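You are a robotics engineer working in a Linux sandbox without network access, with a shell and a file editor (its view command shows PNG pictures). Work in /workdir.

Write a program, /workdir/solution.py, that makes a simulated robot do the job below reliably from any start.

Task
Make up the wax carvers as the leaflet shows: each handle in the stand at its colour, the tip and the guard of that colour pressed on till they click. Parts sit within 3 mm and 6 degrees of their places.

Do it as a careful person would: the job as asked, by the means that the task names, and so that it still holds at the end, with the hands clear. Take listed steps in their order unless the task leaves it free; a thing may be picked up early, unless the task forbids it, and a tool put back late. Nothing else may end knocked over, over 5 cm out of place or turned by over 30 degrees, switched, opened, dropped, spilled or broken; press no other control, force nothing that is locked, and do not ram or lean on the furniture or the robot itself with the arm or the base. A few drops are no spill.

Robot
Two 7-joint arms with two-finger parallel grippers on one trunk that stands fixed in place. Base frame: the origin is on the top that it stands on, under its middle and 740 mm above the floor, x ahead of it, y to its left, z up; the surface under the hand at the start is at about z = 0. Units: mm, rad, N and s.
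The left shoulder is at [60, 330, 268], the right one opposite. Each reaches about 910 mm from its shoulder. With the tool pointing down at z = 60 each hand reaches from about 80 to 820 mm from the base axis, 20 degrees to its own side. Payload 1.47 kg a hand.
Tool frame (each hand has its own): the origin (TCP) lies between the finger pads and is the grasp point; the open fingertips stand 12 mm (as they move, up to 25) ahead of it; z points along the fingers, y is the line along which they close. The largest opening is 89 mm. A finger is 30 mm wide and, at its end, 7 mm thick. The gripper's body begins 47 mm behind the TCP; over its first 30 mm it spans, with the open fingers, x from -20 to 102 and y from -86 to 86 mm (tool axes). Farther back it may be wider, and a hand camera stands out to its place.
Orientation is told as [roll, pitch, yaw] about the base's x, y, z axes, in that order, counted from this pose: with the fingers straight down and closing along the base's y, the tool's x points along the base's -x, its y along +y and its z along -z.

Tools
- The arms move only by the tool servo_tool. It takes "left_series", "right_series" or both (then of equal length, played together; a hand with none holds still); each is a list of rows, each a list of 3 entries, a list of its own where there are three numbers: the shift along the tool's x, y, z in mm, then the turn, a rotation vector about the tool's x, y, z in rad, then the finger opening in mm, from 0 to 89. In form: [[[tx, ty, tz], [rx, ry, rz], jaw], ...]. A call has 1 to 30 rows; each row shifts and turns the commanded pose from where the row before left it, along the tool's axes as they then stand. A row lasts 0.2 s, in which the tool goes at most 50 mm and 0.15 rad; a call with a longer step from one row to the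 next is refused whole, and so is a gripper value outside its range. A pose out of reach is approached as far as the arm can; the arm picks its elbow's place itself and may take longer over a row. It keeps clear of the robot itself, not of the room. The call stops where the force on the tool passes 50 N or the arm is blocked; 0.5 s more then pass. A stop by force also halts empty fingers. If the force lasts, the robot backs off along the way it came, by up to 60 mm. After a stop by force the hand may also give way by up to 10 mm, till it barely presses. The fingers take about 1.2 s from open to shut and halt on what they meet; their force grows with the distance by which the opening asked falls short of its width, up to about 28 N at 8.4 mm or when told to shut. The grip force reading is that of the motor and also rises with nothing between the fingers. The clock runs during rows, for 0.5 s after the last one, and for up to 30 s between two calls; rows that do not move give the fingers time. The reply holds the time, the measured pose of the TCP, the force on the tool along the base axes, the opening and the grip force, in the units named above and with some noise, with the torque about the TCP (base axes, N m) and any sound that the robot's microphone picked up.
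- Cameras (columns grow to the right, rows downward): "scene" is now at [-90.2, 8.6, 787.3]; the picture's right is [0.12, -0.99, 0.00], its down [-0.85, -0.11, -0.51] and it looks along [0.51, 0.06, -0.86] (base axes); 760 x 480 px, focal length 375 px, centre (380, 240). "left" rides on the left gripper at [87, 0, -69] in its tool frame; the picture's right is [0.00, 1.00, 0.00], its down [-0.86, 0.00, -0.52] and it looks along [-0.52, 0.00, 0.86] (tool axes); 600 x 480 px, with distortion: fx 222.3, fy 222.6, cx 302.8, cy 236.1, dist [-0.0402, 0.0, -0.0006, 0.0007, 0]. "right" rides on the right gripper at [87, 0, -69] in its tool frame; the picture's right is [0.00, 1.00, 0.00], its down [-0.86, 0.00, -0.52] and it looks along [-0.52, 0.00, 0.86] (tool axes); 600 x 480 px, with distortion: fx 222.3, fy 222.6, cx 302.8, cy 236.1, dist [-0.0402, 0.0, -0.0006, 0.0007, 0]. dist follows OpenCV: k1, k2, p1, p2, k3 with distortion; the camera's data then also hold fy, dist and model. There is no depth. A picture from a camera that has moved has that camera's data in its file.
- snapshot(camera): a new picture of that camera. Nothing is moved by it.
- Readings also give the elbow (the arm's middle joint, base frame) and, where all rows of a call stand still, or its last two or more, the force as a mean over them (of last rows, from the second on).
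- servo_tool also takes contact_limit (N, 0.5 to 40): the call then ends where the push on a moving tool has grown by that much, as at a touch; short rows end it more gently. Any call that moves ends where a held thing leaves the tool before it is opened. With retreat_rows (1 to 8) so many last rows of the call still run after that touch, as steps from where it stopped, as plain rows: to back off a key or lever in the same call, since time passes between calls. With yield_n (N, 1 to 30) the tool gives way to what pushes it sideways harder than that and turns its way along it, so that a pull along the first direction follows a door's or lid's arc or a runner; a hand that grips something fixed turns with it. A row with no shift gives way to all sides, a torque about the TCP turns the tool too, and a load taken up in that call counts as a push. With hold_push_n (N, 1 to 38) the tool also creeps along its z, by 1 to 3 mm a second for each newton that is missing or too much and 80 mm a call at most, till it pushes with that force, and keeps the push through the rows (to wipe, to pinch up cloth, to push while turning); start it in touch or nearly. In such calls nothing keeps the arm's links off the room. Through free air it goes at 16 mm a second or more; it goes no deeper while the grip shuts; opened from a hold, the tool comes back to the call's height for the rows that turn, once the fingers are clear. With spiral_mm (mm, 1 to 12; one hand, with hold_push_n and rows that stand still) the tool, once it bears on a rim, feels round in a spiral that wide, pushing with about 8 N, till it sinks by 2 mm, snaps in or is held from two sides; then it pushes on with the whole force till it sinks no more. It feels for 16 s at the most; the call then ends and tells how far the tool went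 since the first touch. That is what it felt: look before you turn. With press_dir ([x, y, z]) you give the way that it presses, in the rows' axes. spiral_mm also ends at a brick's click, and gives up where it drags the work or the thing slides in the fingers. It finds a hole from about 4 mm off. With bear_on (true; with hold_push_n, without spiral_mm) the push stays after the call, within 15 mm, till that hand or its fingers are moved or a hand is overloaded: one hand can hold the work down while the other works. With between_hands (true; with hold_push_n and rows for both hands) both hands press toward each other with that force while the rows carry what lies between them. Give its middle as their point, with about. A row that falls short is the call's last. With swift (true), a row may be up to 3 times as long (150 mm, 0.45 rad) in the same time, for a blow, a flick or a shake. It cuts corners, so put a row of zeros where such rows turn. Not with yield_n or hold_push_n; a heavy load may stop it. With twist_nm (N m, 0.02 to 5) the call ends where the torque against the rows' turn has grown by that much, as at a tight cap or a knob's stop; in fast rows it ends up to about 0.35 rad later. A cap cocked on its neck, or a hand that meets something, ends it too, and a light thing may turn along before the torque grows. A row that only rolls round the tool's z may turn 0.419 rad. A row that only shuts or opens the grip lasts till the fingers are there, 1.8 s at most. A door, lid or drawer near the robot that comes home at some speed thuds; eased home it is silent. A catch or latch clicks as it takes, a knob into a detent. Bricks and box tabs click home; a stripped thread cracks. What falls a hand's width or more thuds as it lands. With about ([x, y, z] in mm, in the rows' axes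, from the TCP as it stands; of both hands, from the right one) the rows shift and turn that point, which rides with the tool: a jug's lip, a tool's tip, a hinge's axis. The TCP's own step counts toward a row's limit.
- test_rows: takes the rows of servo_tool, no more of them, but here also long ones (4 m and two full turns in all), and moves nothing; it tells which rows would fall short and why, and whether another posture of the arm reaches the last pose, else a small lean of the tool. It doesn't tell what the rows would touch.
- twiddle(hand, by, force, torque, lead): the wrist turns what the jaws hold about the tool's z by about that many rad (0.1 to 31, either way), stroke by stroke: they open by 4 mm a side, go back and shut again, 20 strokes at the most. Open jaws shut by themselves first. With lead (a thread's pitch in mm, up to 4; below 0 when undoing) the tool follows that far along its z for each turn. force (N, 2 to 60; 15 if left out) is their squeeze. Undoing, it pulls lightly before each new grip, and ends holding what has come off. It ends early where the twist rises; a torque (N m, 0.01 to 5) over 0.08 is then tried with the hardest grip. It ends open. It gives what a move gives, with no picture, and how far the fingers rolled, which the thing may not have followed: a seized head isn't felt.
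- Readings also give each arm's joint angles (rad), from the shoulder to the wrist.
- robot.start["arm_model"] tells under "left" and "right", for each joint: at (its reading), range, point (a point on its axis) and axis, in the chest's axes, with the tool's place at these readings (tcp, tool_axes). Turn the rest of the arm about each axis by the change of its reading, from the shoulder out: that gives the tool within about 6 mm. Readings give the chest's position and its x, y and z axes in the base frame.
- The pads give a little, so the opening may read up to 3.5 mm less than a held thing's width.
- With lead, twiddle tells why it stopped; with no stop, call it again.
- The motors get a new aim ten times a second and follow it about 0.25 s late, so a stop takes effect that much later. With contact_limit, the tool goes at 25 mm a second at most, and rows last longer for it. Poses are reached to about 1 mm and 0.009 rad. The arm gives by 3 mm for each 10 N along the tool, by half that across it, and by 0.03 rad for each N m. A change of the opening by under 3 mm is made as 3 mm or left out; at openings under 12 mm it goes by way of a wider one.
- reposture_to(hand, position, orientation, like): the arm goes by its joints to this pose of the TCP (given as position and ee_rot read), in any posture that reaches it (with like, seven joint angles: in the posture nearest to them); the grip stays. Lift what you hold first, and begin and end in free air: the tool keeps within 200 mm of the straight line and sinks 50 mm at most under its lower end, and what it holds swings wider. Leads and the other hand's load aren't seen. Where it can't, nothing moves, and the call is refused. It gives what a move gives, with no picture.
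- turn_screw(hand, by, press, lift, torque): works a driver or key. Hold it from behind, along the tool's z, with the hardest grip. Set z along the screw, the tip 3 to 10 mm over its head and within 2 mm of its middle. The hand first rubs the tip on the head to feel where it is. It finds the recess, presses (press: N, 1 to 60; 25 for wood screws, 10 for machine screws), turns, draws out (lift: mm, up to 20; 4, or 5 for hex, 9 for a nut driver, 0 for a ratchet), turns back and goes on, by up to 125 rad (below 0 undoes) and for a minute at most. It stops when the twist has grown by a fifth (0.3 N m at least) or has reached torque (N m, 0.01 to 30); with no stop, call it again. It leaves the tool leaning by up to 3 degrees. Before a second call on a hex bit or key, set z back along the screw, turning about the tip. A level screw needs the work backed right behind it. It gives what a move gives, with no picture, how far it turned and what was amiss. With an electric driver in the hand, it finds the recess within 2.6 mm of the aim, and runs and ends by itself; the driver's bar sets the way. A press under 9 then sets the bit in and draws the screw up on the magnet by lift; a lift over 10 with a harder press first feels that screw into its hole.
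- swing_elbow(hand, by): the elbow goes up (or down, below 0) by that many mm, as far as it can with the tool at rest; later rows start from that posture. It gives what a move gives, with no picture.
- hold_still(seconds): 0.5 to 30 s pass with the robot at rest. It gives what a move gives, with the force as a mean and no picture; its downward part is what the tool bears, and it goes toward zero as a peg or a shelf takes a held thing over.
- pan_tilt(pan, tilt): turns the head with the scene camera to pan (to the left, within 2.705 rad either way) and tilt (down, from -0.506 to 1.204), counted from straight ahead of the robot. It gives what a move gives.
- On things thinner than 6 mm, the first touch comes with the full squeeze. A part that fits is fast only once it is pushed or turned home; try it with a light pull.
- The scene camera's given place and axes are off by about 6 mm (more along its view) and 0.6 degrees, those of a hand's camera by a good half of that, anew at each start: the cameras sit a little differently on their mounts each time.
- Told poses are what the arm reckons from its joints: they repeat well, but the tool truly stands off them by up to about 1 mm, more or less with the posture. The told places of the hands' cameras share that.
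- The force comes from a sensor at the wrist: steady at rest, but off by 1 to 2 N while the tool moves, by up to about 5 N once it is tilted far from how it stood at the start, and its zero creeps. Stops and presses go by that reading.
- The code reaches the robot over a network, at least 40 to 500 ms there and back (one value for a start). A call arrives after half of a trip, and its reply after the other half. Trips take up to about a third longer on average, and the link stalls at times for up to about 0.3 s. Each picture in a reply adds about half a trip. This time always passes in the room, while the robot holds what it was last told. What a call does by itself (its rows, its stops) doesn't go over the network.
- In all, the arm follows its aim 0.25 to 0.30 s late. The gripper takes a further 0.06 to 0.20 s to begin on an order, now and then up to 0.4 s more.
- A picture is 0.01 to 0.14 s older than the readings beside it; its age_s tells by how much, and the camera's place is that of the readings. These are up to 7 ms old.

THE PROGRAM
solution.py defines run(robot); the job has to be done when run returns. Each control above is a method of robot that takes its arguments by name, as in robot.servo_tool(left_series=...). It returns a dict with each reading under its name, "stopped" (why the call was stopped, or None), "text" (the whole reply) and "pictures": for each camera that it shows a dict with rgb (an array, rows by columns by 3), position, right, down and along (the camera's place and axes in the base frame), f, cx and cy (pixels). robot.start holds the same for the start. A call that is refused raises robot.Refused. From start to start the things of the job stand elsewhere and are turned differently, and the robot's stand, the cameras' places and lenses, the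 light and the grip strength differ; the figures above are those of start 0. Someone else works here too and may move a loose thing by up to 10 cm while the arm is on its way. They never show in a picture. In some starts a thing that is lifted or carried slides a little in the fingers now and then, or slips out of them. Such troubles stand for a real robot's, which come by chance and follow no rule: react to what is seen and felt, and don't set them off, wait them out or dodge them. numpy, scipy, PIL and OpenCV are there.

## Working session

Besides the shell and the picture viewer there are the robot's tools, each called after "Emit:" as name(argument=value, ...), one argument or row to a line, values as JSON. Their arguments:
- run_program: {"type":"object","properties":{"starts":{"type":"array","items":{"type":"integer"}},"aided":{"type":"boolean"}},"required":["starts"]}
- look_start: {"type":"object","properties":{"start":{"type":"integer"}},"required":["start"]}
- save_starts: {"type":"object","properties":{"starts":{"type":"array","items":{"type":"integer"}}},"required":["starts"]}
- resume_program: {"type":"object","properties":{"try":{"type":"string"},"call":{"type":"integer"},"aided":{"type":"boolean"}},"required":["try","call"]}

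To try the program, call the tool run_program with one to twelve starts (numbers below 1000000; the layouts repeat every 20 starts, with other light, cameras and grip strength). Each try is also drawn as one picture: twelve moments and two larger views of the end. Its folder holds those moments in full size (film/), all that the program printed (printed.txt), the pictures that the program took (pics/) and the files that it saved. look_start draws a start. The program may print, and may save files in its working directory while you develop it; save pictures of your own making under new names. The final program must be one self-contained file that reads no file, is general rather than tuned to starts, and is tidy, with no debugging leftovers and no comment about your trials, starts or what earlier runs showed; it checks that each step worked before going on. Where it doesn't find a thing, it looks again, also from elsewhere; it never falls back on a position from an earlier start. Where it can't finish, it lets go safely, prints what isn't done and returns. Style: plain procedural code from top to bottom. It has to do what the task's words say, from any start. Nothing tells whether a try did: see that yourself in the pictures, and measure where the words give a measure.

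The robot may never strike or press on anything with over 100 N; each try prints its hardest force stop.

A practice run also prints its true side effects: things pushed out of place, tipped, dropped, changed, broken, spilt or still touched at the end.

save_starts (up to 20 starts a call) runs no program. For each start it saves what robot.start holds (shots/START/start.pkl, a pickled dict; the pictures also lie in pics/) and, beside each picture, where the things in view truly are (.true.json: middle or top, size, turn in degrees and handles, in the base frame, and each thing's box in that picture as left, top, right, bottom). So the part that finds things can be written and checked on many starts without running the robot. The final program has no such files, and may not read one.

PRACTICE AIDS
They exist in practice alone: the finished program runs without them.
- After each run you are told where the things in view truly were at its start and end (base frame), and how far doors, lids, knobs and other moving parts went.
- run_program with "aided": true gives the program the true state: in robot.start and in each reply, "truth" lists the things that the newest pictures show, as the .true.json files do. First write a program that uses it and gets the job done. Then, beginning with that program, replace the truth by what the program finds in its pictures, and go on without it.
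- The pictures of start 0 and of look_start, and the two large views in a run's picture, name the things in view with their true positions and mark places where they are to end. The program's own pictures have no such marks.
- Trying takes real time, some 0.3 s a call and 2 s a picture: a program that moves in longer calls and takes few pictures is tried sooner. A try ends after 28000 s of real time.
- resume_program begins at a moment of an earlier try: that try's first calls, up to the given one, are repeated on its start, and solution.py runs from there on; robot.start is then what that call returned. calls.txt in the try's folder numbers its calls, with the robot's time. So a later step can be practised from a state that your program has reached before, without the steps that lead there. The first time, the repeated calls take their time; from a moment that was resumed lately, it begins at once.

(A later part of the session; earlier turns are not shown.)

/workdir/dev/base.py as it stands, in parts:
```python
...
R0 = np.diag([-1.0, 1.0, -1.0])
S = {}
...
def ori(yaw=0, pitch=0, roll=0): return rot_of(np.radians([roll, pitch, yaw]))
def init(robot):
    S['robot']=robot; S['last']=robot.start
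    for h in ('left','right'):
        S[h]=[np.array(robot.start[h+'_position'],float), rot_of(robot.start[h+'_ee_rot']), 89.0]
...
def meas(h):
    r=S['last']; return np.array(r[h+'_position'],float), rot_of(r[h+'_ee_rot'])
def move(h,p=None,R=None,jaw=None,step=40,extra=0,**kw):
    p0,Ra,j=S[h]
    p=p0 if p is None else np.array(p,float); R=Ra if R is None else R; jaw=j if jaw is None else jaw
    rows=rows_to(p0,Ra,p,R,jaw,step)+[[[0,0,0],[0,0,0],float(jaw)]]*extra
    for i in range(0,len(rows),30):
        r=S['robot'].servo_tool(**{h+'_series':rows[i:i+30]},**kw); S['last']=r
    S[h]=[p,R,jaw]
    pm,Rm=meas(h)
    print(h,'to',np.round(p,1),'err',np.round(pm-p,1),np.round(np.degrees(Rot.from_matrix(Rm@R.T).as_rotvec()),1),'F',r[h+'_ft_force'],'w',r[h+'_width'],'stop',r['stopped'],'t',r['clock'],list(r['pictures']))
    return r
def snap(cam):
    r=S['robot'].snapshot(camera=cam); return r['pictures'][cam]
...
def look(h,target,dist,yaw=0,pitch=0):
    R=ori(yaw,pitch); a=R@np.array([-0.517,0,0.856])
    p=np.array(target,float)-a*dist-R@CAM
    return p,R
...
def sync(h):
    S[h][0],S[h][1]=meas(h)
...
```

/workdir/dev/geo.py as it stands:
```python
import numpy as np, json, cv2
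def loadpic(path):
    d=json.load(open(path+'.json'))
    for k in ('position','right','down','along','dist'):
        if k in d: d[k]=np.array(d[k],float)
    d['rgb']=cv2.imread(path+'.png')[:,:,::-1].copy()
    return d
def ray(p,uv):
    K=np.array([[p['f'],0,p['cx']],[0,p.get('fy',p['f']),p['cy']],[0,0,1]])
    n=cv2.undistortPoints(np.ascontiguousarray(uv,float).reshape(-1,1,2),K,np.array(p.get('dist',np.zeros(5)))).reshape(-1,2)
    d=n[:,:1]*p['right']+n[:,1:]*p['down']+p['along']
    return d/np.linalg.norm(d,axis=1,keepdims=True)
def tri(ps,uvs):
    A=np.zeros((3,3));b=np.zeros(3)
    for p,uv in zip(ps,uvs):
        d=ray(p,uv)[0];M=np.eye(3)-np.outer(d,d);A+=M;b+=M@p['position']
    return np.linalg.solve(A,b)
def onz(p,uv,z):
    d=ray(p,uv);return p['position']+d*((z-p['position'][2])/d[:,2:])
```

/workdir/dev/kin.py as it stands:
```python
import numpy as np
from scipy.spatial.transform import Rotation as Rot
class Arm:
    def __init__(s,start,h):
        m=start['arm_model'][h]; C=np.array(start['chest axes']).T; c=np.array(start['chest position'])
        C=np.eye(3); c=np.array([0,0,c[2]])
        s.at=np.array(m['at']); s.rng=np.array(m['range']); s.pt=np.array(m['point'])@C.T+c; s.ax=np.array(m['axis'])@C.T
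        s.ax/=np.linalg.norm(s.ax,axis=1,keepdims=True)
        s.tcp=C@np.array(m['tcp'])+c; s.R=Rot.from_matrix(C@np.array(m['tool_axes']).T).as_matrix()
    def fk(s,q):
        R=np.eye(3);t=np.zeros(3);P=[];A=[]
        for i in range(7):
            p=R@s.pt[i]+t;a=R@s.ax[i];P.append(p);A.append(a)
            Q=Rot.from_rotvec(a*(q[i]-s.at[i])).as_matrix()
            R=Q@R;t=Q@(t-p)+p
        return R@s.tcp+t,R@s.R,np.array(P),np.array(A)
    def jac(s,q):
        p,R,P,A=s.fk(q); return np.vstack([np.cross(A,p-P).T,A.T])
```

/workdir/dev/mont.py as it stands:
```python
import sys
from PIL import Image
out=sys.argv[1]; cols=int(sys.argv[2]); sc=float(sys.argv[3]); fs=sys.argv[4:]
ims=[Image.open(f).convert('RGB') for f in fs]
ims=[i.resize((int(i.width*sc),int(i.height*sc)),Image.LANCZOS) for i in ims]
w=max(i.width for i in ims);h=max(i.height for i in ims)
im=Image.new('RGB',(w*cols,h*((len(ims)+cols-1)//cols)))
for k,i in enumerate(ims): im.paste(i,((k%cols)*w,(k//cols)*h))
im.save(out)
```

View /workdir/pics/a.png

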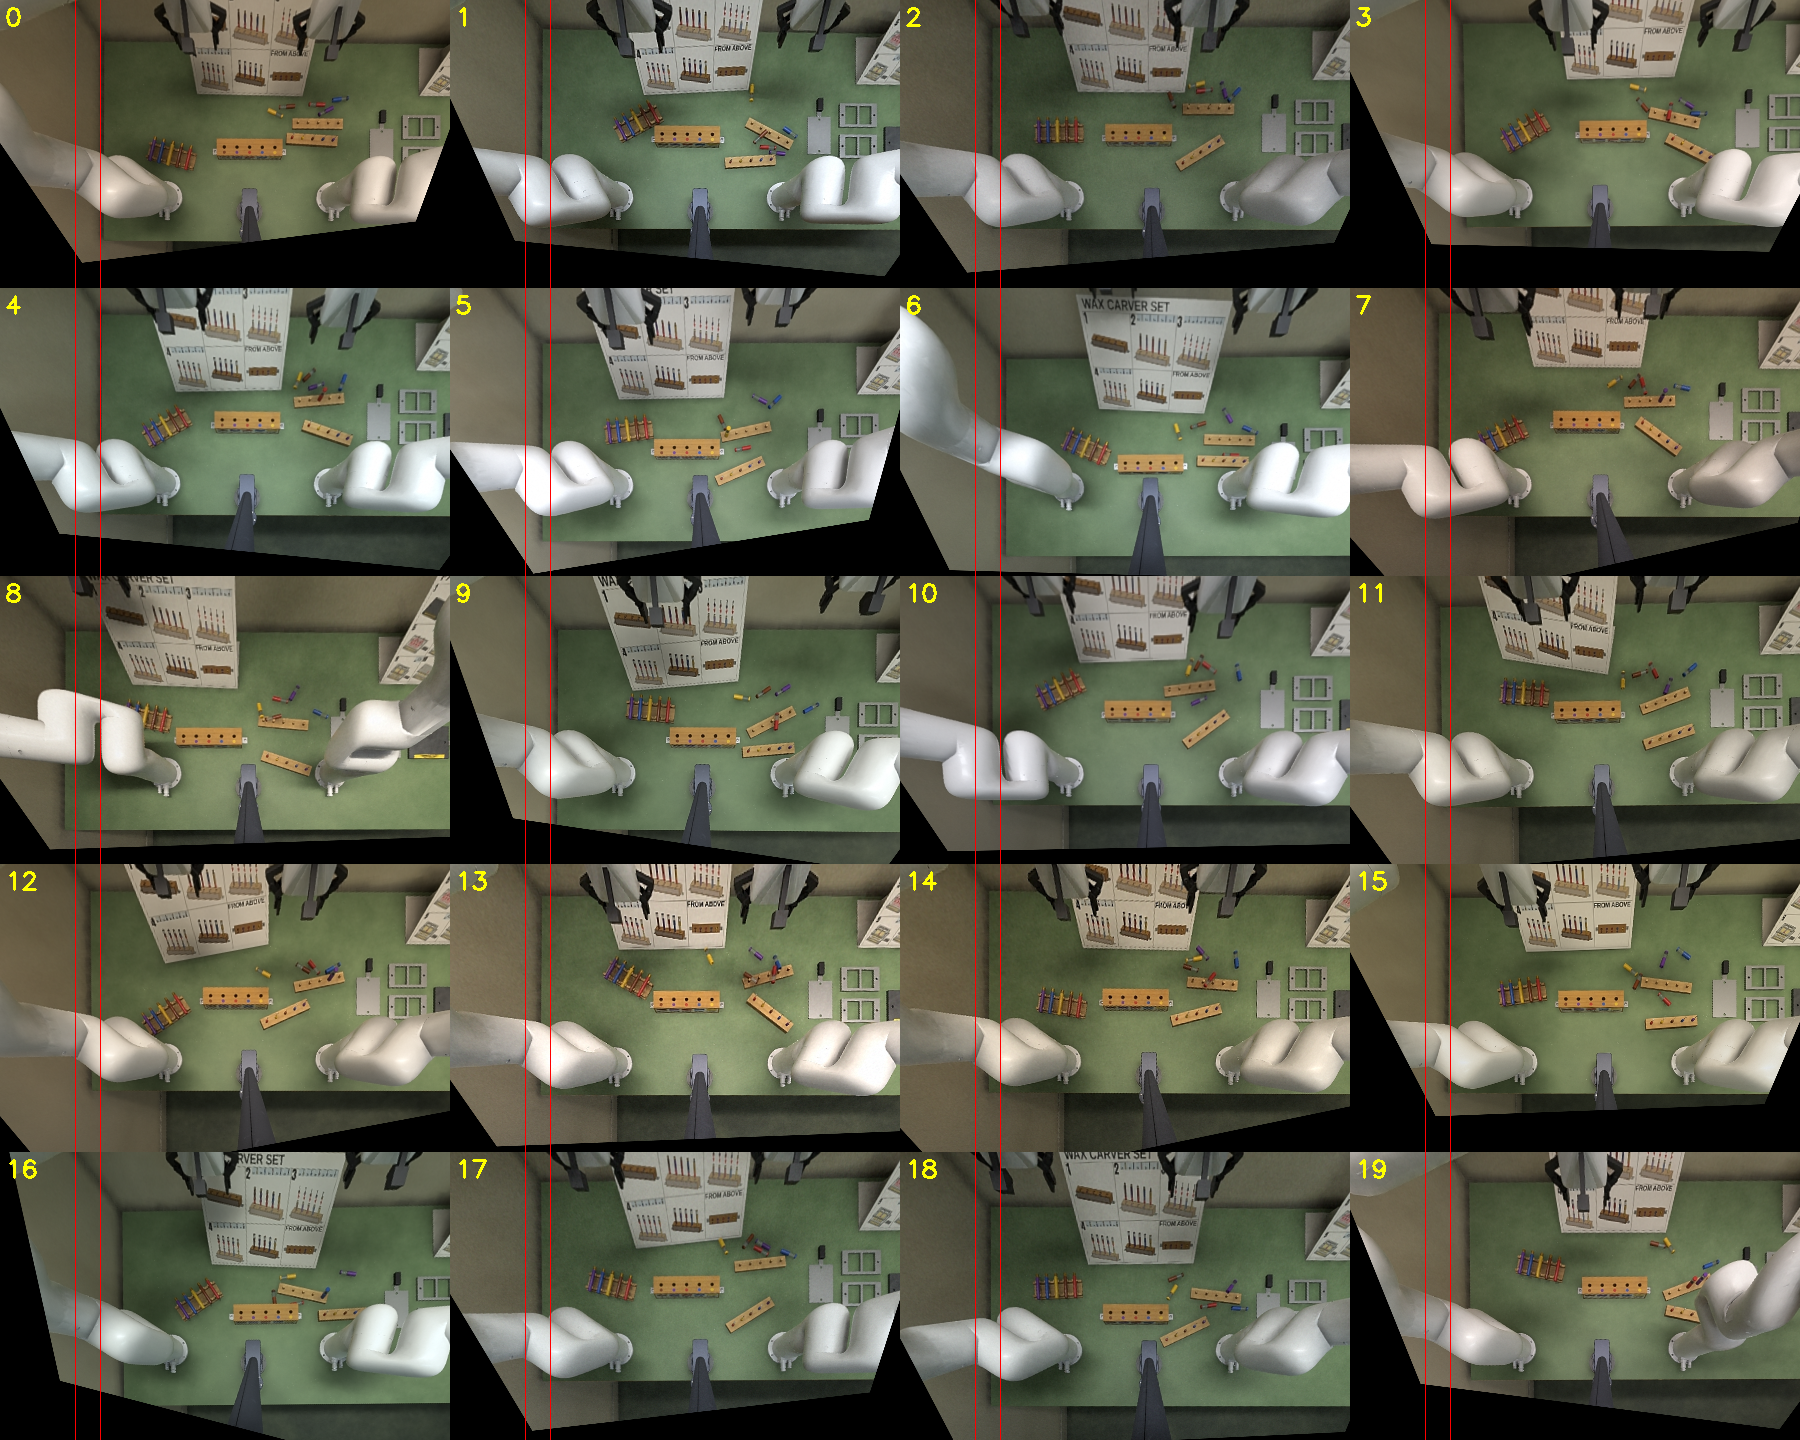

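```bash
cd /workdir; cat >> dev/kin.py <<'EOF'
def ik(a,p,R,q0,iters=100):
    q=np.array(q0,float)
    for _ in range(iters):
        pp,RR,P,A=a.fk(q); e=np.r_[(p-pp)/300,Rot.from_matrix(R@RR.T).as_rotvec()]
        if np.linalg.norm(e)<1e-5: break
        J=a.jac(q); J[:3]/=300
        d=J.T@np.linalg.solve(J@J.T+1e-4*np.eye(6),e); q+=d*min(1,0.3/np.abs(d).max())
    return q
EOF
sed -i 's/^    S\[h\]=\[p,R,jaw\]$/    S[h]=[p,R,jaw]\n    if r["stopped"]: sync(h)/' dev/base.py
sed -i "s/'t',r\['clock'\],list(r\['pictures'\]))/'t',r['clock'],'q',r[h+'_joint angles'],'elbow',r[h+'_elbow'])/" dev/base.py
cat >> dev/base.py <<'EOF'
def rpy_of(R): return Rot.from_matrix(R@R0.T).as_euler('xyz').tolist()
def repo(h,p,R,like=None):
    try:
        r=S['robot'].reposture_to(hand=h,position=list(map(float,p)),orientation=rpy_of(R),**({} if like is None else {'like':list(map(float,like))}))
    except S['robot'].Refused as e:
        print('REFUSED',e); return None
    S['last']=r; S[h][0]=np.array(p,float); S[h][1]=R
    pm,Rm=meas(h)
    print(h,'repo',np.round(p,1),'err',np.round(pm-p,1),'like',None if like is None else np.round(like,3),'q',r[h+'_joint angles'],'elbow',r[h+'_elbow'],'t',r['clock'],r['stopped'])
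    if r['stopped']: sync(h)
    return r
EOF
cat dev/base.py dev/kin.py > solution.py; cat >> solution.py <<'EOF'
def planar(a,h,p,R):
    az=np.arctan2(p[1]-a.pt[0][1],p[0]-a.pt[0][0])
    best=None
    for q7 in(-2.5,-1.2,0,1.2,2.5):
        q=ik(a,np.array(p,float),R,[az*a.ax[0][2],0,0,2.2,0,1.0,q7])
        if abs(q[6])<3 and (best is None or abs(q[2])+abs(q[4])<abs(best[2])+abs(best[4])): best=q
    return best
def run(robot):
    init(robot)
    A={h:Arm(robot.start,h) for h in('left','right')}
    h='right'
    p=np.array([350,-330,260.]);R=ori(180)
    r=repo(h,p,R,planar(A[h],h,p,R)); print(r['text'])
    move(h,extra=20)
    for z in (200,150,100): move(h,[350,-330,z])
    move(h,[350,-330,260])
    for x in (300,250,200): move(h,[x,-330,260])
    move(h,[200,-330,200]);move(h,[200,-330,150]);move(h,[200,-330,110]);move(h,extra=20)
    move(h,[200,-330,260]);move(h,[350,-330,260]);
    move(h,[350,-100,260]);move(h,[350,-330,260]);
    move(h,R=ori(90));move(h,R=ori(180));
    print(robot.test_rows(right_series=[[[-150,0,0],[0,0,0],89],[[-100,0,0],[0,0,0],89],[[0,0,160],[0,0,0],89]]))
    print(robot.test_rows(right_series=[[[200,0,0],[0,0,0],89],[[400,0,0],[0,0,0],89]]))
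    print(robot.test_rows(right_series=[[[0,0,400],[0,0,0],89]]))
    # gripper pictures
    p=np.array([300,-120,300.]);R=ori(180)
    repo(h,p,R,planar(A[h],h,p,R))
    h='left'
    p,R=look('left',[300,-120,350],260,-90,-59); print(p)
    repo(h,p,R,planar(A[h],h,p,R)); snap('left')
    move('right',jaw=13,extra=5); snap('left')
    move('right',R=ori(90)); snap('left')
    move('right',jaw=32,extra=4); snap('left')
    move('right',jaw=89,extra=5); snap('left')
    move('right',[350,-330,260],ori(180))
    p,R=look('left',[50,0,60],300,-120,-20); print(p)
    repo(h,p,R,planar(A[h],h,p,R)); snap('left')
    p,R=look('left',[0,0,350],330,-130,-59); print(p)
    repo(h,p,R,planar(A[h],h,p,R)); snap('left')
    p,R=look('left',[60,-330,330],560,-110,-59); print(p)
    repo(h,p,R,planar(A[h],h,p,R)); snap('left')
    p,R=look('right',[60,330,330],560,110,-59); print(p)
    p2=np.array([330,330,260.]);repo('left',p2,ori(180),planar(A['left'],'left',p2,ori(180)))
    repo('right',p,R,planar(A['right'],'right',p,R)); snap('right')
    p,R=look('right',[50,0,60],300,120,-20); print(p)
    repo('right',p,R,planar(A['right'],'right',p,R)); snap('right')
EOF
```

```text
(no output)
```

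Emit:
run_program(
  starts=[2],
)

```text
start 2: the program ran to its end; ended at 72 s after 45 calls; force stops 0; side effects: none; picture: runs/004_start2/film.png
truly, at the start (base frame, mm): needle carver handle middle [317.0, 328.0, 23.0], turned -89.0 degrees; spoon carver handle middle [315.0, 436.0, 23.0], turned -89.0 degrees; ball carver handle middle [318.0, 292.0, 23.0], turned -89.0 degrees; hook carver handle middle [316.0, 401.0, 23.0], turned -89.0 degrees; loop carver handle middle [316.0, 364.0, 23.0], turned -89.0 degrees; needle tip middle [231.0, -186.0, 36.0], turned -58.0 degrees; tip guard middle [442.0, -78.0, 8.0], turned 111.0 degrees; spoon tip middle [273.0, -254.0, 36.0], turned -58.0 degrees; tip guard middle [480.0, -281.0, 8.0], turned 19.0 degrees; ball tip middle [189.0, -119.0, 34.0], turned -58.0 degrees; tip guard middle [478.0, -205.0, 8.0], turned -80.0 degrees; hook tip middle [252.0, -220.0, 36.0], turned -58.0 degrees; tip guard middle [462.0, -320.0, 8.0], turned 140.0 degrees; loop tip middle [210.0, -153.0, 36.0], turned -58.0 degrees; tip guard middle [500.0, -174.0, 8.0], turned 106.0 degrees; carver set leaflet middle [571.0, 81.0, 133.0], turned -91.0 degrees
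truly, at the end (base frame, mm): needle carver handle middle [317.0, 328.0, 23.0], turned -89.0 degrees; spoon carver handle middle [315.0, 436.0, 23.0], turned -89.0 degrees; ball carver handle middle [318.0, 292.0, 23.0], turned -89.0 degrees; hook carver handle middle [316.0, 401.0, 23.0], turned -89.0 degrees; loop carver handle middle [316.0, 364.0, 23.0], turned -89.0 degrees; needle tip middle [231.0, -186.0, 36.0], turned -58.0 degrees; tip guard middle [442.0, -78.0, 8.0], turned 111.0 degrees; spoon tip middle [273.0, -254.0, 36.0], turned -58.0 degrees; tip guard middle [480.0, -281.0, 8.0], turned 19.0 degrees; ball tip middle [189.0, -119.0, 34.0], turned -58.0 degrees; tip guard middle [478.0, -205.0, 8.0], turned -80.0 degrees; hook tip middle [252.0, -220.0, 36.0], turned -58.0 degrees; tip guard middle [462.0, -320.0, 8.0], turned 140.0 degrees; loop tip middle [210.0, -153.0, 36.0], turned -58.0 degrees; tip guard middle [500.0, -174.0, 8.0], turned 106.0 degrees; tip block middle [231.0, -186.0, 10.0], turned -58.0 degrees
.8 None
right to [ 300. -120.  300.] err [ 0.2  0.  -0.3] [-0.   0.1  0.1] F [0.0, -0.2, 0.2] w 12.7 stop None t 48.0 q [0.759, -0.548, -0.031, 2.337, -0.016, 1.353, 0.735] elbow [-17.0, -404.9, 544.9]
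right to [ 300. -120.  300.] err [-0.5 -0.5 -0.3] [-0.2  0.1  0. ] F [-0.1, 0.2, -0.1] w 12.7 stop None t 51.3 q [0.405, -0.569, 0.244, 2.335, 0.131, 1.367, 2.155] elbow [-51.0, -364.1, 542.1]
right to [ 300. -120.  300.] err [-0.5 -0.6 -0.4] [-0.2  0.1  0.1] F [-0.2, 0.1, -0.1] w 31.7 stop None t 53.4 q [0.405, -0.569, 0.243, 2.335, 0.131, 1.365, 2.154] elbow [-51.0, -364.1, 542.1]
right to [ 300. -120.  300.] err [-0.5 -0.6 -0.5] [-0.2  0.1  0.1] F [0.0, 0.3, 0.1] w 88.9 stop None t 56.2 q [0.405, -0.569, 0.243, 2.337, 0.131, 1.365, 2.154] elbow [-51.0, -364.1, 542.1]
right to [ 350. -330.  260.] err [ 0.2 -0.4 -0.6] [-0.1  0.1  0. ] F [-0.2, 0.1, 0.0] w 88.9 stop None t 59.6 q [0.593, -0.74, -0.463, 2.508, -0.316, 1.332, 0.318] elbow [-62.0, -439.9, 516.1]
[114.1122252  111.04563143 213.18270242]
left repo [114.1 111.  213.2] err [ 1.  -1.4  2.9] like [ 1.239 -1.203 -0.174  2.965  0.127  1.166  2.168] q [1.175, -1.197, -0.124, 2.96, 0.194, 1.173, 2.114] elbow [-31.8, 566.9, 423.2] t 62.0 stopped (left hand): the arm was blocked (forearm on something outside); the commanded pose is now the measured one
[145.30240194 173.16465952 388.28257022]
left repo [145.3 173.2 388.3] err [-0.1  0.5  0. ] like [ 0.345 -0.925 -0.301  2.54   0.701  1.975  1.225] q [0.356, -0.934, -0.309, 2.543, 0.696, 1.967, 1.23] elbow [-127.1, 417.0, 482.8] t 63.9 None
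[215.9792045   98.54934226 367.75750268]
left repo [216.   98.5 367.8] err [-0.5 -0.1 -0.1] like [ 0.964 -1.099 -0.505  2.699  0.569  1.184  1.718] q [0.913, -1.072, -0.475, 2.693, 0.613, 1.215, 1.682] elbow [-65.1, 529.9, 449.0] t 65.7 None
[215.9792045  -98.54934226 367.75750268]
left repo [330. 330. 260.] err [ 0.5  0.6 -0.1] like [ 0.    -0.732 -0.     2.566 -0.     1.308 -0.   ] q [0.002, -0.73, -0.003, 2.564, -0.002, 1.309, 0.002] elbow [-96.1, 329.9, 521.1] t 68.5 None
right repo [216.  -98.5 367.8] err [-0.6  0.4  0.4] like [ 0.964 -1.098 -0.505  2.699  0.57   1.184  1.718] q [0.908, -1.075, -0.468, 2.697, 0.614, 1.211, 1.682] elbow [-65.9, -530.1, 447.8] t 70.8 None
[ 114.1122252  -111.04563143  213.18270242]
right repo [ 114.1 -111.   213.2] err [-0.2 -0.4 -0.9] like [ 1.239 -1.203 -0.174  2.965  0.127  1.166  2.168] q [1.182, -1.196, -0.119, 2.965, 0.183, 1.173, 2.121] elbow [-29.8, -566.9, 424.0] t 72.2 None
```

```bash
cd /workdir; cut -c1-900 runs/004_start2/printed.txt; ls runs/004_start2/pics/*.png
```

```text
right repo [ 350. -330.  260.] err [-0.2 -0.2  0. ] like [ 0.    -0.653  0.     2.519  0.     1.275  0.   ] q [-0.021, -0.656, 0.017, 2.524, 0.01, 1.271, -0.012] elbow [-77.1, -326.0, 532.0] t 3.6 None
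clock: 3.6
left_position: [455.0, 292.4, 267.0]
left_ee_rot: [0.0, 0.0, 0.004]
left_ft_force: [0.0, 0.0, 0.1]
left_ft_torque: [0.0, 0.0, 0.0]
left_width: 88.9
left_grip_force: 0.1
left_joint angles: [0.934, -0.374, -0.735, 2.197, -0.262, 1.237, -2.817]
left_elbow: [46.2, 407.9, 555.1]
right_position: [349.8, -330.2, 260.0]
right_ee_rot: [0.0, 0.004, -3.14]
right_ft_force: [0.0, 0.1, 0.3]
right_ft_torque: [-0.02, 0.0, -0.01]
right_width: 88.9
right_grip_force: 0.1
right_joint angles: [-0.021, -0.656, 0.017, 2.524, 0.01, 1.271, -0.012]
right_elbow: [-77.1, -326.0, 532.0]
chest position: [-0.0, 0.0, 267.9]
chest axes: [[1.0, 0.0, 0.0], [0.0, 1.0, 0.0], [0.0, 0.0, 1.0]]
head pan, tilt: [0.08, 1.056]
right to [ 350. -330.  260.] err [ 0.  -0.1  0.1] [ 0.  -0.2  0.2] F [0.1, 0.1, -0.1] w 88.9 stop None t 8.4 q [-0.021, -0.656, 0.017, 2.522, 0.01, 1.272, -0.014] elbow [-77.1, -326.0, 532.0]
right to [ 350. -330.  200.] err [-0.1 -0.2  0.2] [ 0.  -0.1  0.2] F [0.1, 0.0, 0.1] w 88.9 stop None t 9.4 q [-0.021, -0.614, 0.017, 2.669, 0.01, 1.084, -0.014] elbow [-66.1, -326.9, 538.0]
right to [ 350. -330.  150.] err [ 0.5 -0.3  0.4] [ 0.  -0.2  0.2] F [0.0, -0.2, 0.1] w 88.9 stop None t 10.4 q [-0.019, -0.532, 0.019, 2.768, 0.012, 0.904, -0.014] elbow [-44.1, -327.0, 547.0]
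right to [ 350. -330.  100.] err [-0.3 -0.4 -0.5] [ 0.  -0.1  0.2] F [-0.2, 0.0, 0.2] w 88.9 stop None t 11.4 q [-0.019, -0.403, 0.021, 2.845, 0.012, 0.698, -0.012] elbow [-6.9, -327.9, 557.8]
right to [ 350. -330.  260.] err [-0.3 -0.5 -0.6] [ 0.  -0.3  0.2] F [-0.2, 0.0, -0.5] w 88.9 stop None t 12.8 q [-0.019, -0.66, 0.016, 2.525, 0.009, 1.269, -0.012] elbow [-78.0, -327.0, 531.9]
right to [ 300. -330.  260.] err [-0.3 -0.2 -0.2] [-0.1 -0.3  0.2] F [0.0, -0.1, 0.0] w 88.9 stop None t 13.8 q [-0.002, -0.864, 0.0, 2.634, -0.002, 1.367, -0.003] elbow [-129.1, -330.1, 498.0]
right to [ 250. -330.  260.] err [-0.1  0.2 -0.2] [-0.1 -0.4  0.2] F [0.1, -0.2, 0.2] w 88.9 stop None t 14.8 q [0.0, -1.086, 0.002, 2.721, 0.0, 1.497, -0.002] elbow [-174.8, -330.0, 450.9]
right to [ 200. -330.  260.] err [-0.1  0.  -0.5] [-0.1 -0.4  0.1] F [0.1, -0.3, -0.3] w 88.9 stop None t 15.8 q [-0.002, -1.316, 0.002, 2.78, 0.0, 1.67, -0.003] elbow [-210.0, -330.0, 393.1]
right to [ 200. -330.  200.] err [-0.2 -0.1  0. ] [-0.1 -0.2  0.1] F [-0.3, -0.1, 0.4] w 88.9 stop None t 16.8 q [0.0, -1.398, 0.002, 2.972, 0.0, 1.564, -0.003] elbow [-220.2, -330.1, 370.0]
right to [ 200. -330.  150.] err [ 0.   0.  -0.8] [-0.1 -0.1  0.1] F [-0.1, -0.1, -0.3] w 88.9 stop None t 17.8 q [0.0, -1.457, 0.002, 3.129, 0.0, 1.468, -0.003] elbow [-225.0, -329.9, 353.1]
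right to [ 200. -330.  110.] err [ 0.   0.3 -0.4] [ 0.1 -0.2  0.1] F [-0.2, -0.2, -0.2] w 88.9 stop None t 19.4 q [0.742, -1.868, -0.894, 3.164, -0.89, 1.85, 0.757] elbow [-125.9, -556.0, 214.0]
right to [ 200. -330.  110.] err [-0.1  0.2 -0.4] [ 0.  -0.2  0.1] F [0.0, -0.1, 0.1] w 88.9 stop None t 24.2 q [0.742, -1.868, -0.894, 3.164, -0.89, 1.85, 0.757] elbow [-125.9, -556.0, 214.0]
right to [ 200. -330.  260.] err [0.1 0.  0.3] [ 0.  -0.3  0.2] F [0.1, -0.2, -0.4] w 88.9 stop None t 25.7 q [1.082, -1.562, -0.426, 2.723, -0.464, 1.939, 0.895] elbow [-57.9, -597.9, 317.9]
right to [ 350. -330.  260.] err [0.1 0.2 0.3] [-0.   0.1  0.2] F [-0.4, 0.1, -0.1] w 88.9 stop None t 27.1 q [1.312, -1.194, -0.827, 2.442, -0.759, 1.696, 0.812] elbow [31.1, -591.0, 409.2]
right to [ 350. -100.  260.] err [ 0.   0.2 -0.3] [-0.1  0.1  0.1] F [0.0, -0.1, -0.2] w 88.9 stop None t 28.9 q [1.833, -0.67, -0.93, 2.269, -0.536, 1.351, 1.15] elbow [140.9, -471.1, 516.9]
right to [ 350. -330.  260.] err [-0.2 -0.4 -0.2] [0.3 0.  0.1] F [0.1, -0.1, -0.1] w 88.9 stop None t 30.7 q [1.311, -1.201, -0.827, 2.445, -0.761, 1.695, 0.812] elbow [30.0, -591.9, 407.0]
right to [ 350. -330.  260.] err [ 0.1 -0.2  0. ] [ 0.   0.2 -0.1] F [-0.2, -0.1, -0.1] w 88.9 stop None t 33.9 q [0.941, -0.897, -0.688, 2.482, -0.522, 1.45, 2.112] elbow [-33.0, -514.0, 483.0]
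right to [ 350. -330.  260.] err [-0.3  0.1  0. ] [ 0.  -0.1  0.1] F [0.0, 0.1, -0.2] w 88.9 stop None t 37.1 q [1.307, -1.194, -0.824, 2.445, -0.759, 1.693, 0.812] elbow [30.1, -590.9, 409.2]
{'stopped': None, 'text': "right hand would fall short: row 2, 3 (row 2: the arm would meet the robot's body; short by 41.0 mm and 0.0 rad; no clear posture reaches the last pose from here)", 'right hand would fall short': "row 2, 3 (row 2: the arm would meet the robot's body; short by 41.0 mm and 0.0 rad; no clear posture reaches the last pose from here)", 'pictures': {}}
{'stopped': None, 'text': 'right hand would fall short: row 2 (row 2: the arm is stretched; short by 212.0 mm and 0.0 rad; no clear posture reaches the last pose from here)', 'right hand would fall short': 'row 2 (row 2: the arm is stretched; short by 212.0 mm and 0.0 rad; no clear posture reaches the last pose from here)', 'pictures': {}}
{'stopped': None, 'text': 'every row is in reach', 'every row is in reach': '', 'pictures': {}}
right repo [ 300. -120.  300.] err [ 0.2  0.  -0.2] like [ 0.752 -0.55  -0.026  2.338 -0.014  1.353  0.733] q [0.757, -0.546, -0.03, 2.335, -0.017, 1.356, 0.735] elbow [-17.2, -405.1, 545.9] t 39.0 None
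[300.          36.04971621 388.44237338]
left repo [300.   36.  388.4] err [-0.6  0.2 -0. ] like [ 0.512 -0.78  -0.035  2.576  1.047  1.035  1.624] q [0.496, -0.78, -0.024, 2.574, 1.052, 1.045, 1.625] elbow [-87.8, 410.9, 512.8] t 44.8 None
right to [ 300. -120.  300.] err [ 0.2  0.  -0.3] [-0.   0.1  0.1] F [0.0, -0.2, 0.2] w 12.7 stop None t 48.0 q [0.759, -0.548, -0.031, 2.337, -0.016, 1.353, 0.735] elbow [-17.0, -404.9, 544.9]
right to [ 300. -120.  300.] err [-0.5 -0.5 -0.3] [-0.2  0.1  0. ] F [-0.1, 0.2, -0.1] w 12.7 stop None t 51.3 q [0.405, -0.569, 0.244, 2.335, 0.131, 1.367, 2.155] elbow [-51.0, -364.1, 542.1]
right to [ 300. -120.  300.] err [-0.5 -0.6 -0.4] [-0.2  0.1  0.1] F [-0.2, 0.1, -0.1] w 31.7 stop None t 53.4 q [0.405, -0.569, 0.243, 2.335, 0.131, 1.365, 2.154] elbow [-51.0, -364.1, 542.1]
right to [ 300. -120.  300.] err [-0.5 -0.6 -0.5] [-0.2  0.1  0.1] F [0.0, 0.3, 0.1] w 88.9 stop None t 56.2 q [0.405, -0.569, 0.243, 2.337, 0.131, 1.365, 2.154] elbow [-51.0, -364.1, 542.1]
right to [ 350. -330.  260.] err [ 0.2 -0.4 -0.6] [-0.1  0.1  0. ] F [-0.2, 0.1, 0.0] w 88.9 stop None t 59.6 q [0.593, -0.74, -0.463, 2.508, -0.316, 1.332, 0.318] elbow [-62.0, -439.9, 516.1]
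[114.1122252  111.04563143 213.18270242]
left repo [114.1 111.  213.2] err [ 1.  -1.4  2.9] like [ 1.239 -1.203 -0.174  2.965  0.127  1.166  2.168] q [1.175, -1.197, -0.124, 2.96, 0.194, 1.173, 2.114] elbow [-31.8, 566.9, 423.2] t 62.0 stopped (left hand): the arm was blocked (forearm on something outside); the commanded pose is now the measured one
[145.30240194 173.16465952 388.28257022]
left repo [145.3 173.2 388.3] err [-0.1  0.5  0. ] like [ 0.345 -0.925 -0.301  2.54   0.701  1.975  1.225] q [0.356, -0.934, -0.309, 2.543, 0.696, 1.967, 1.23] elbow [-127.1, 417.0, 482.8] t 63.9 None
[215.9792045   98.54934226 367.75750268]
left repo [216.   98.5 367.8] err [-0.5 -0.1 -0.1] like [ 0.964 -1.099 -0.505  2.699  0.569  1.184  1.718] q [0.913, -1.072, -0.475, 2.693, 0.613, 1.215, 1.682] elbow [-65.1, 529.9, 449.0] t 65.7 None
[215.9792045  -98.54934226 367.75750268]
left repo [330. 330. 260.] err [ 0.5  0.6 -0.1] like [ 0.    -0.732 -0.     2.566 -0.     1.308 -0.   ] q [0.002, -0.73, -0.003, 2.564, -0.002, 1.309, 0.002] elbow [-96.1, 329.9, 521.1] t 68.5 None
right repo [216.  -98.5 367.8] err [-0.6  0.4  0.4] like [ 0.964 -1.098 -0.505  2.699  0.57   1.184  1.718] q [0.908, -1.075, -0.468, 2.697, 0.614, 1.211, 1.682] elbow [-65.9, -530.1, 447.8] t 70.8 None
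[ 114.1122252  -111.04563143  213.18270242]
right repo [ 114.1 -111.   213.2] err [-0.2 -0.4 -0.9] like [ 1.239 -1.203 -0.174  2.965  0.127  1.166  2.168] q [1.182, -1.196, -0.119, 2.965, 0.183, 1.173, 2.121] elbow [-29.8, -566.9, 424.0] t 72.2 None
runs/004_start2/pics/000_left.png
runs/004_start2/pics/000_right.png
runs/004_start2/pics/000_scene.png
runs/004_start2/pics/032_left.png
runs/004_start2/pics/034_left.png
runs/004_start2/pics/037_left.png
runs/004_start2/pics/039_left.png
runs/004_start2/pics/041_left.png
runs/004_start2/pics/045_left.png
runs/004_start2/pics/047_left.png
runs/004_start2/pics/050_left.png
runs/004_start2/pics/054_right.png
runs/004_start2/pics/056_right.png
```

```bash
cd /workdir; P=runs/004_start2/pics; python3 dev/mont.py pics/a.png 3 1.0 $P/034_left.png $P/037_left.png $P/039_left.png $P/041_left.png $P/045_left.png $P/047_left.png $P/050_left.png $P/054_right.png $P/056_right.png
```

```text
(no output)
```

View /workdir/pics/a.png

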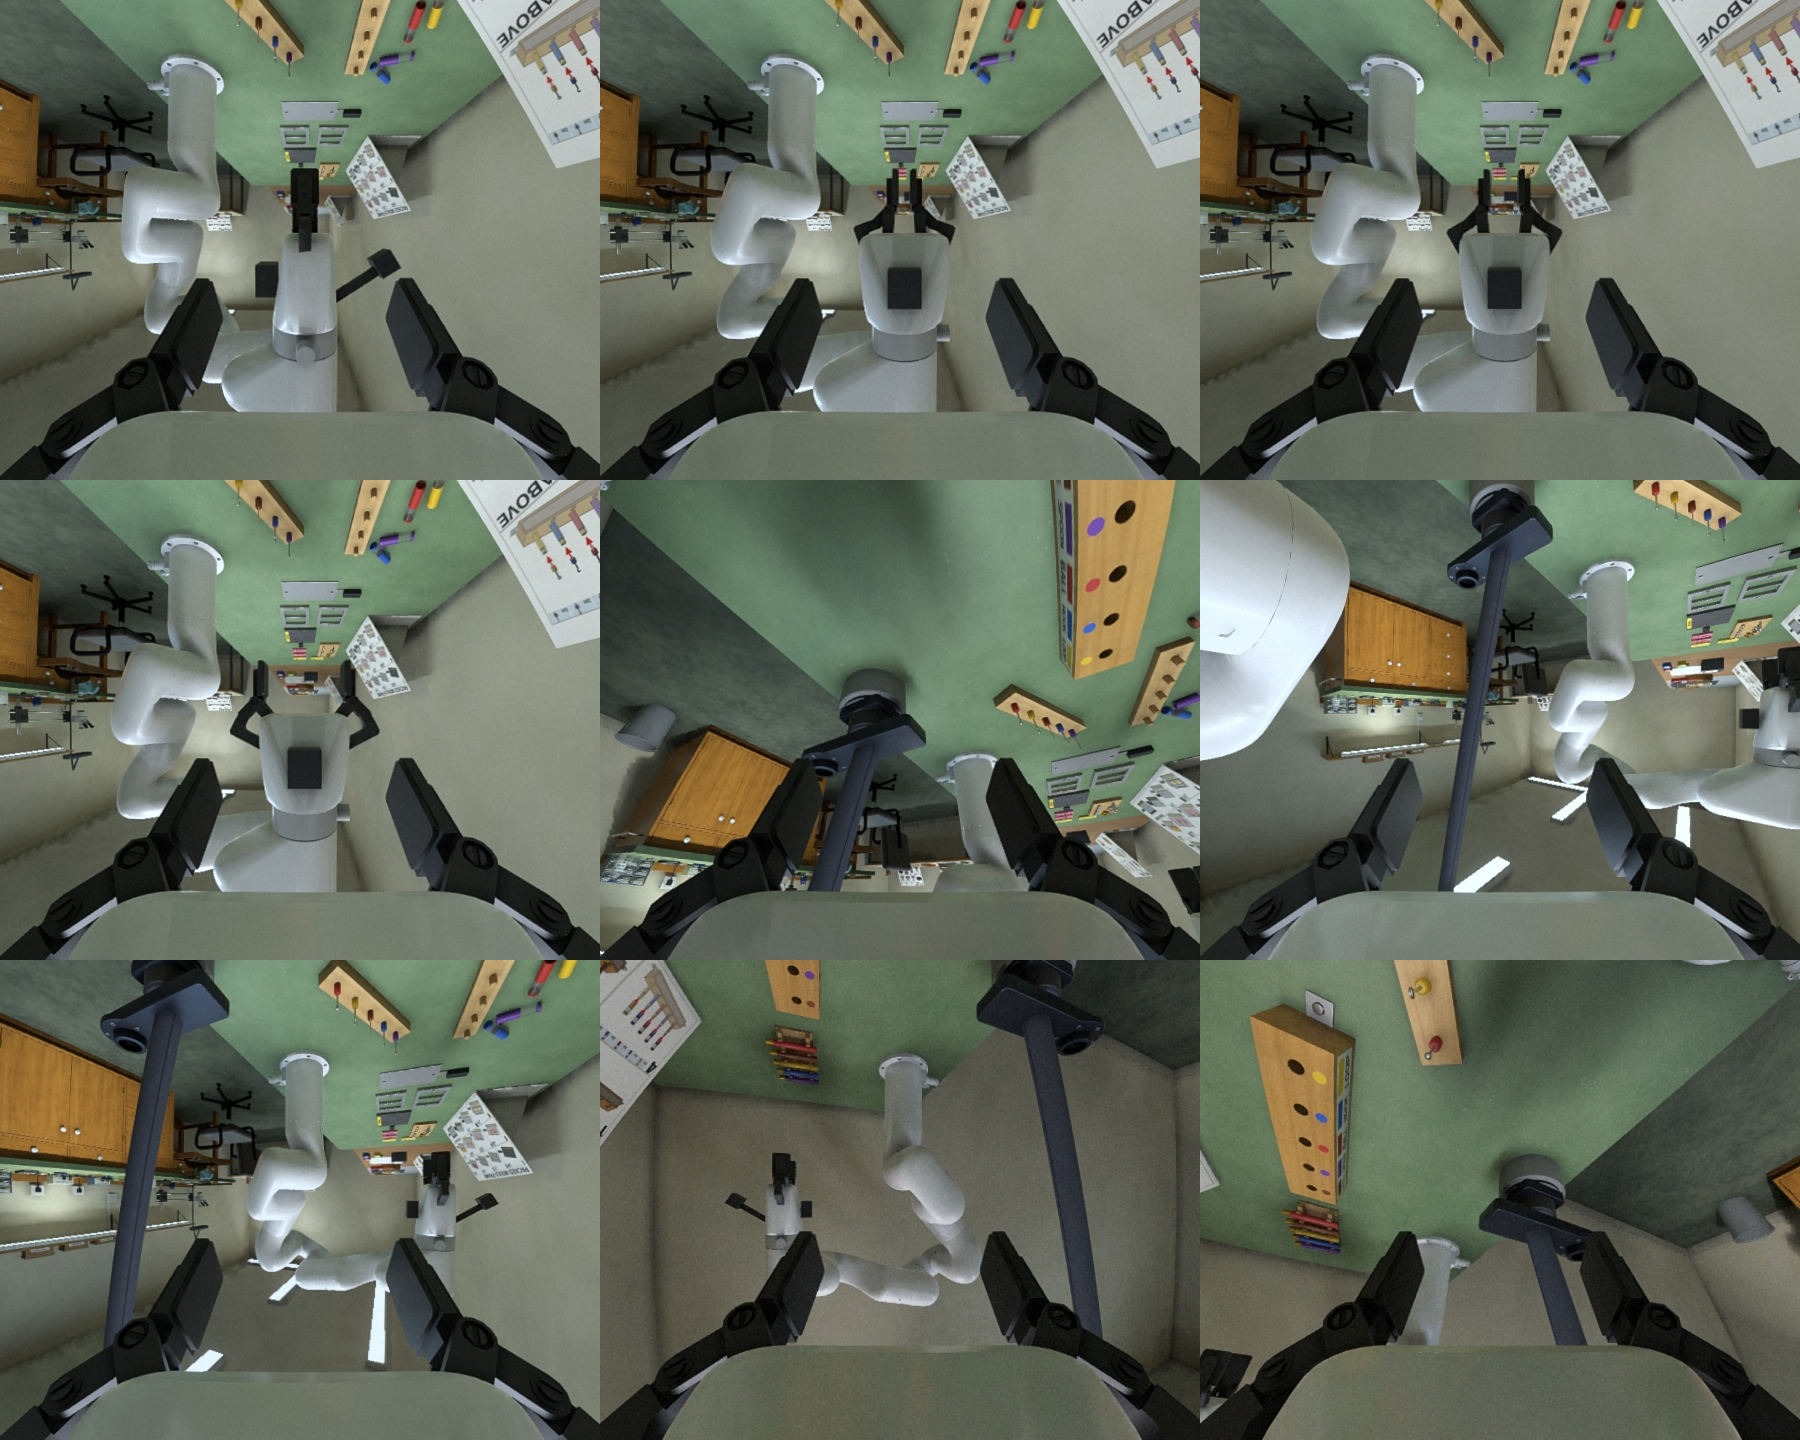

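```bash
cd /workdir; cat >> dev/geo.py <<'EOF'
def proj(p,X):
    D=np.asarray(X,float)-p['position']; z=D@p['along']; x=D@p['right']/z; y=D@p['down']/z
    if 'dist' in p:
        k1,k2,p1,p2,k3=p['dist']; r2=x*x+y*y; g=1+r2*(k1+r2*(k2+r2*k3))
        x,y=x*g+2*p1*x*y+p2*(r2+2*x*x),y*g+p1*(r2+2*y*y)+2*p2*x*y
    return np.stack([x*p['f']+p['cx'],y*p.get('fy',p['f'])+p['cy']],-1)
def rect(p,o,ea,eb,ra,rb,res,grid=20,gamma=0.6):
    A,B=np.meshgrid(np.arange(ra[0],ra[1],res),np.arange(rb[0],rb[1],res))
    uv=proj(p,np.array(o,float)+A[...,None]*np.array(ea,float)+B[...,None]*np.array(eb,float)).astype(np.float32)
    t=cv2.remap(p['rgb'],uv[...,0],uv[...,1],cv2.INTER_CUBIC); t=(255*(t/255.)**gamma).astype(np.uint8); g=t.copy()
    if grid:
        for a in range(int(np.ceil(ra[0]/grid))*grid,ra[1],grid):
            x=int((a-ra[0])/res); cv2.line(g,(x,0),(x,g.shape[0]),(255,0,0) if a==0 else (0,255,255),1); cv2.putText(t,str(a),(x+1,12),0,0.35,(255,255,0),1); cv2.putText(g,str(a),(x+1,12),0,0.35,(255,255,0),1)
        for b in range(int(np.ceil(rb[0]/grid))*grid,rb[1],grid):
            y=int((b-rb[0])/res); cv2.line(g,(0,y),(g.shape[1],y),(255,0,0) if b==0 else (0,255,255),1); cv2.putText(t,str(b),(0,y-1),0,0.35,(255,255,0),1); cv2.putText(g,str(b),(0,y-1),0,0.35,(255,255,0),1)
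    return cv2.addWeighted(t,0.7,g,0.3,0)
EOF
python3 - <<'EOF'
import sys; sys.path.insert(0,'/workdir/dev')
from geo import *
P='/workdir/runs/004_start2/pics/'
T=[rect(loadpic(P+n),[300,-120,300],[1,0,0],[0,0,-1],(-130,130),(-250,40),0.3 if 0 else 0.4) for n in('034_left','037_left','039_left','041_left')]
cv2.imwrite('pics/a.png',np.vstack([np.hstack(T[:2]),np.hstack(T[2:])])[:,:,::-1])
T=[rect(loadpic(P+'050_left'),[0,0,0],[1,0,0],[0,0,-1],(-200,200),(-700,20),1,50),rect(loadpic(P+'054_right'),[0,0,0],[1,0,0],[0,0,-1],(-200,200),(-700,20),1,50),
rect(loadpic(P+'054_right'),[0,330,0],[1,0,0],[0,0,-1],(-250,500),(-700,20),1,50)]
cv2.imwrite('pics/b.png',np.hstack(T)[:,:,::-1])
EOF
```

```text
(no output)
```

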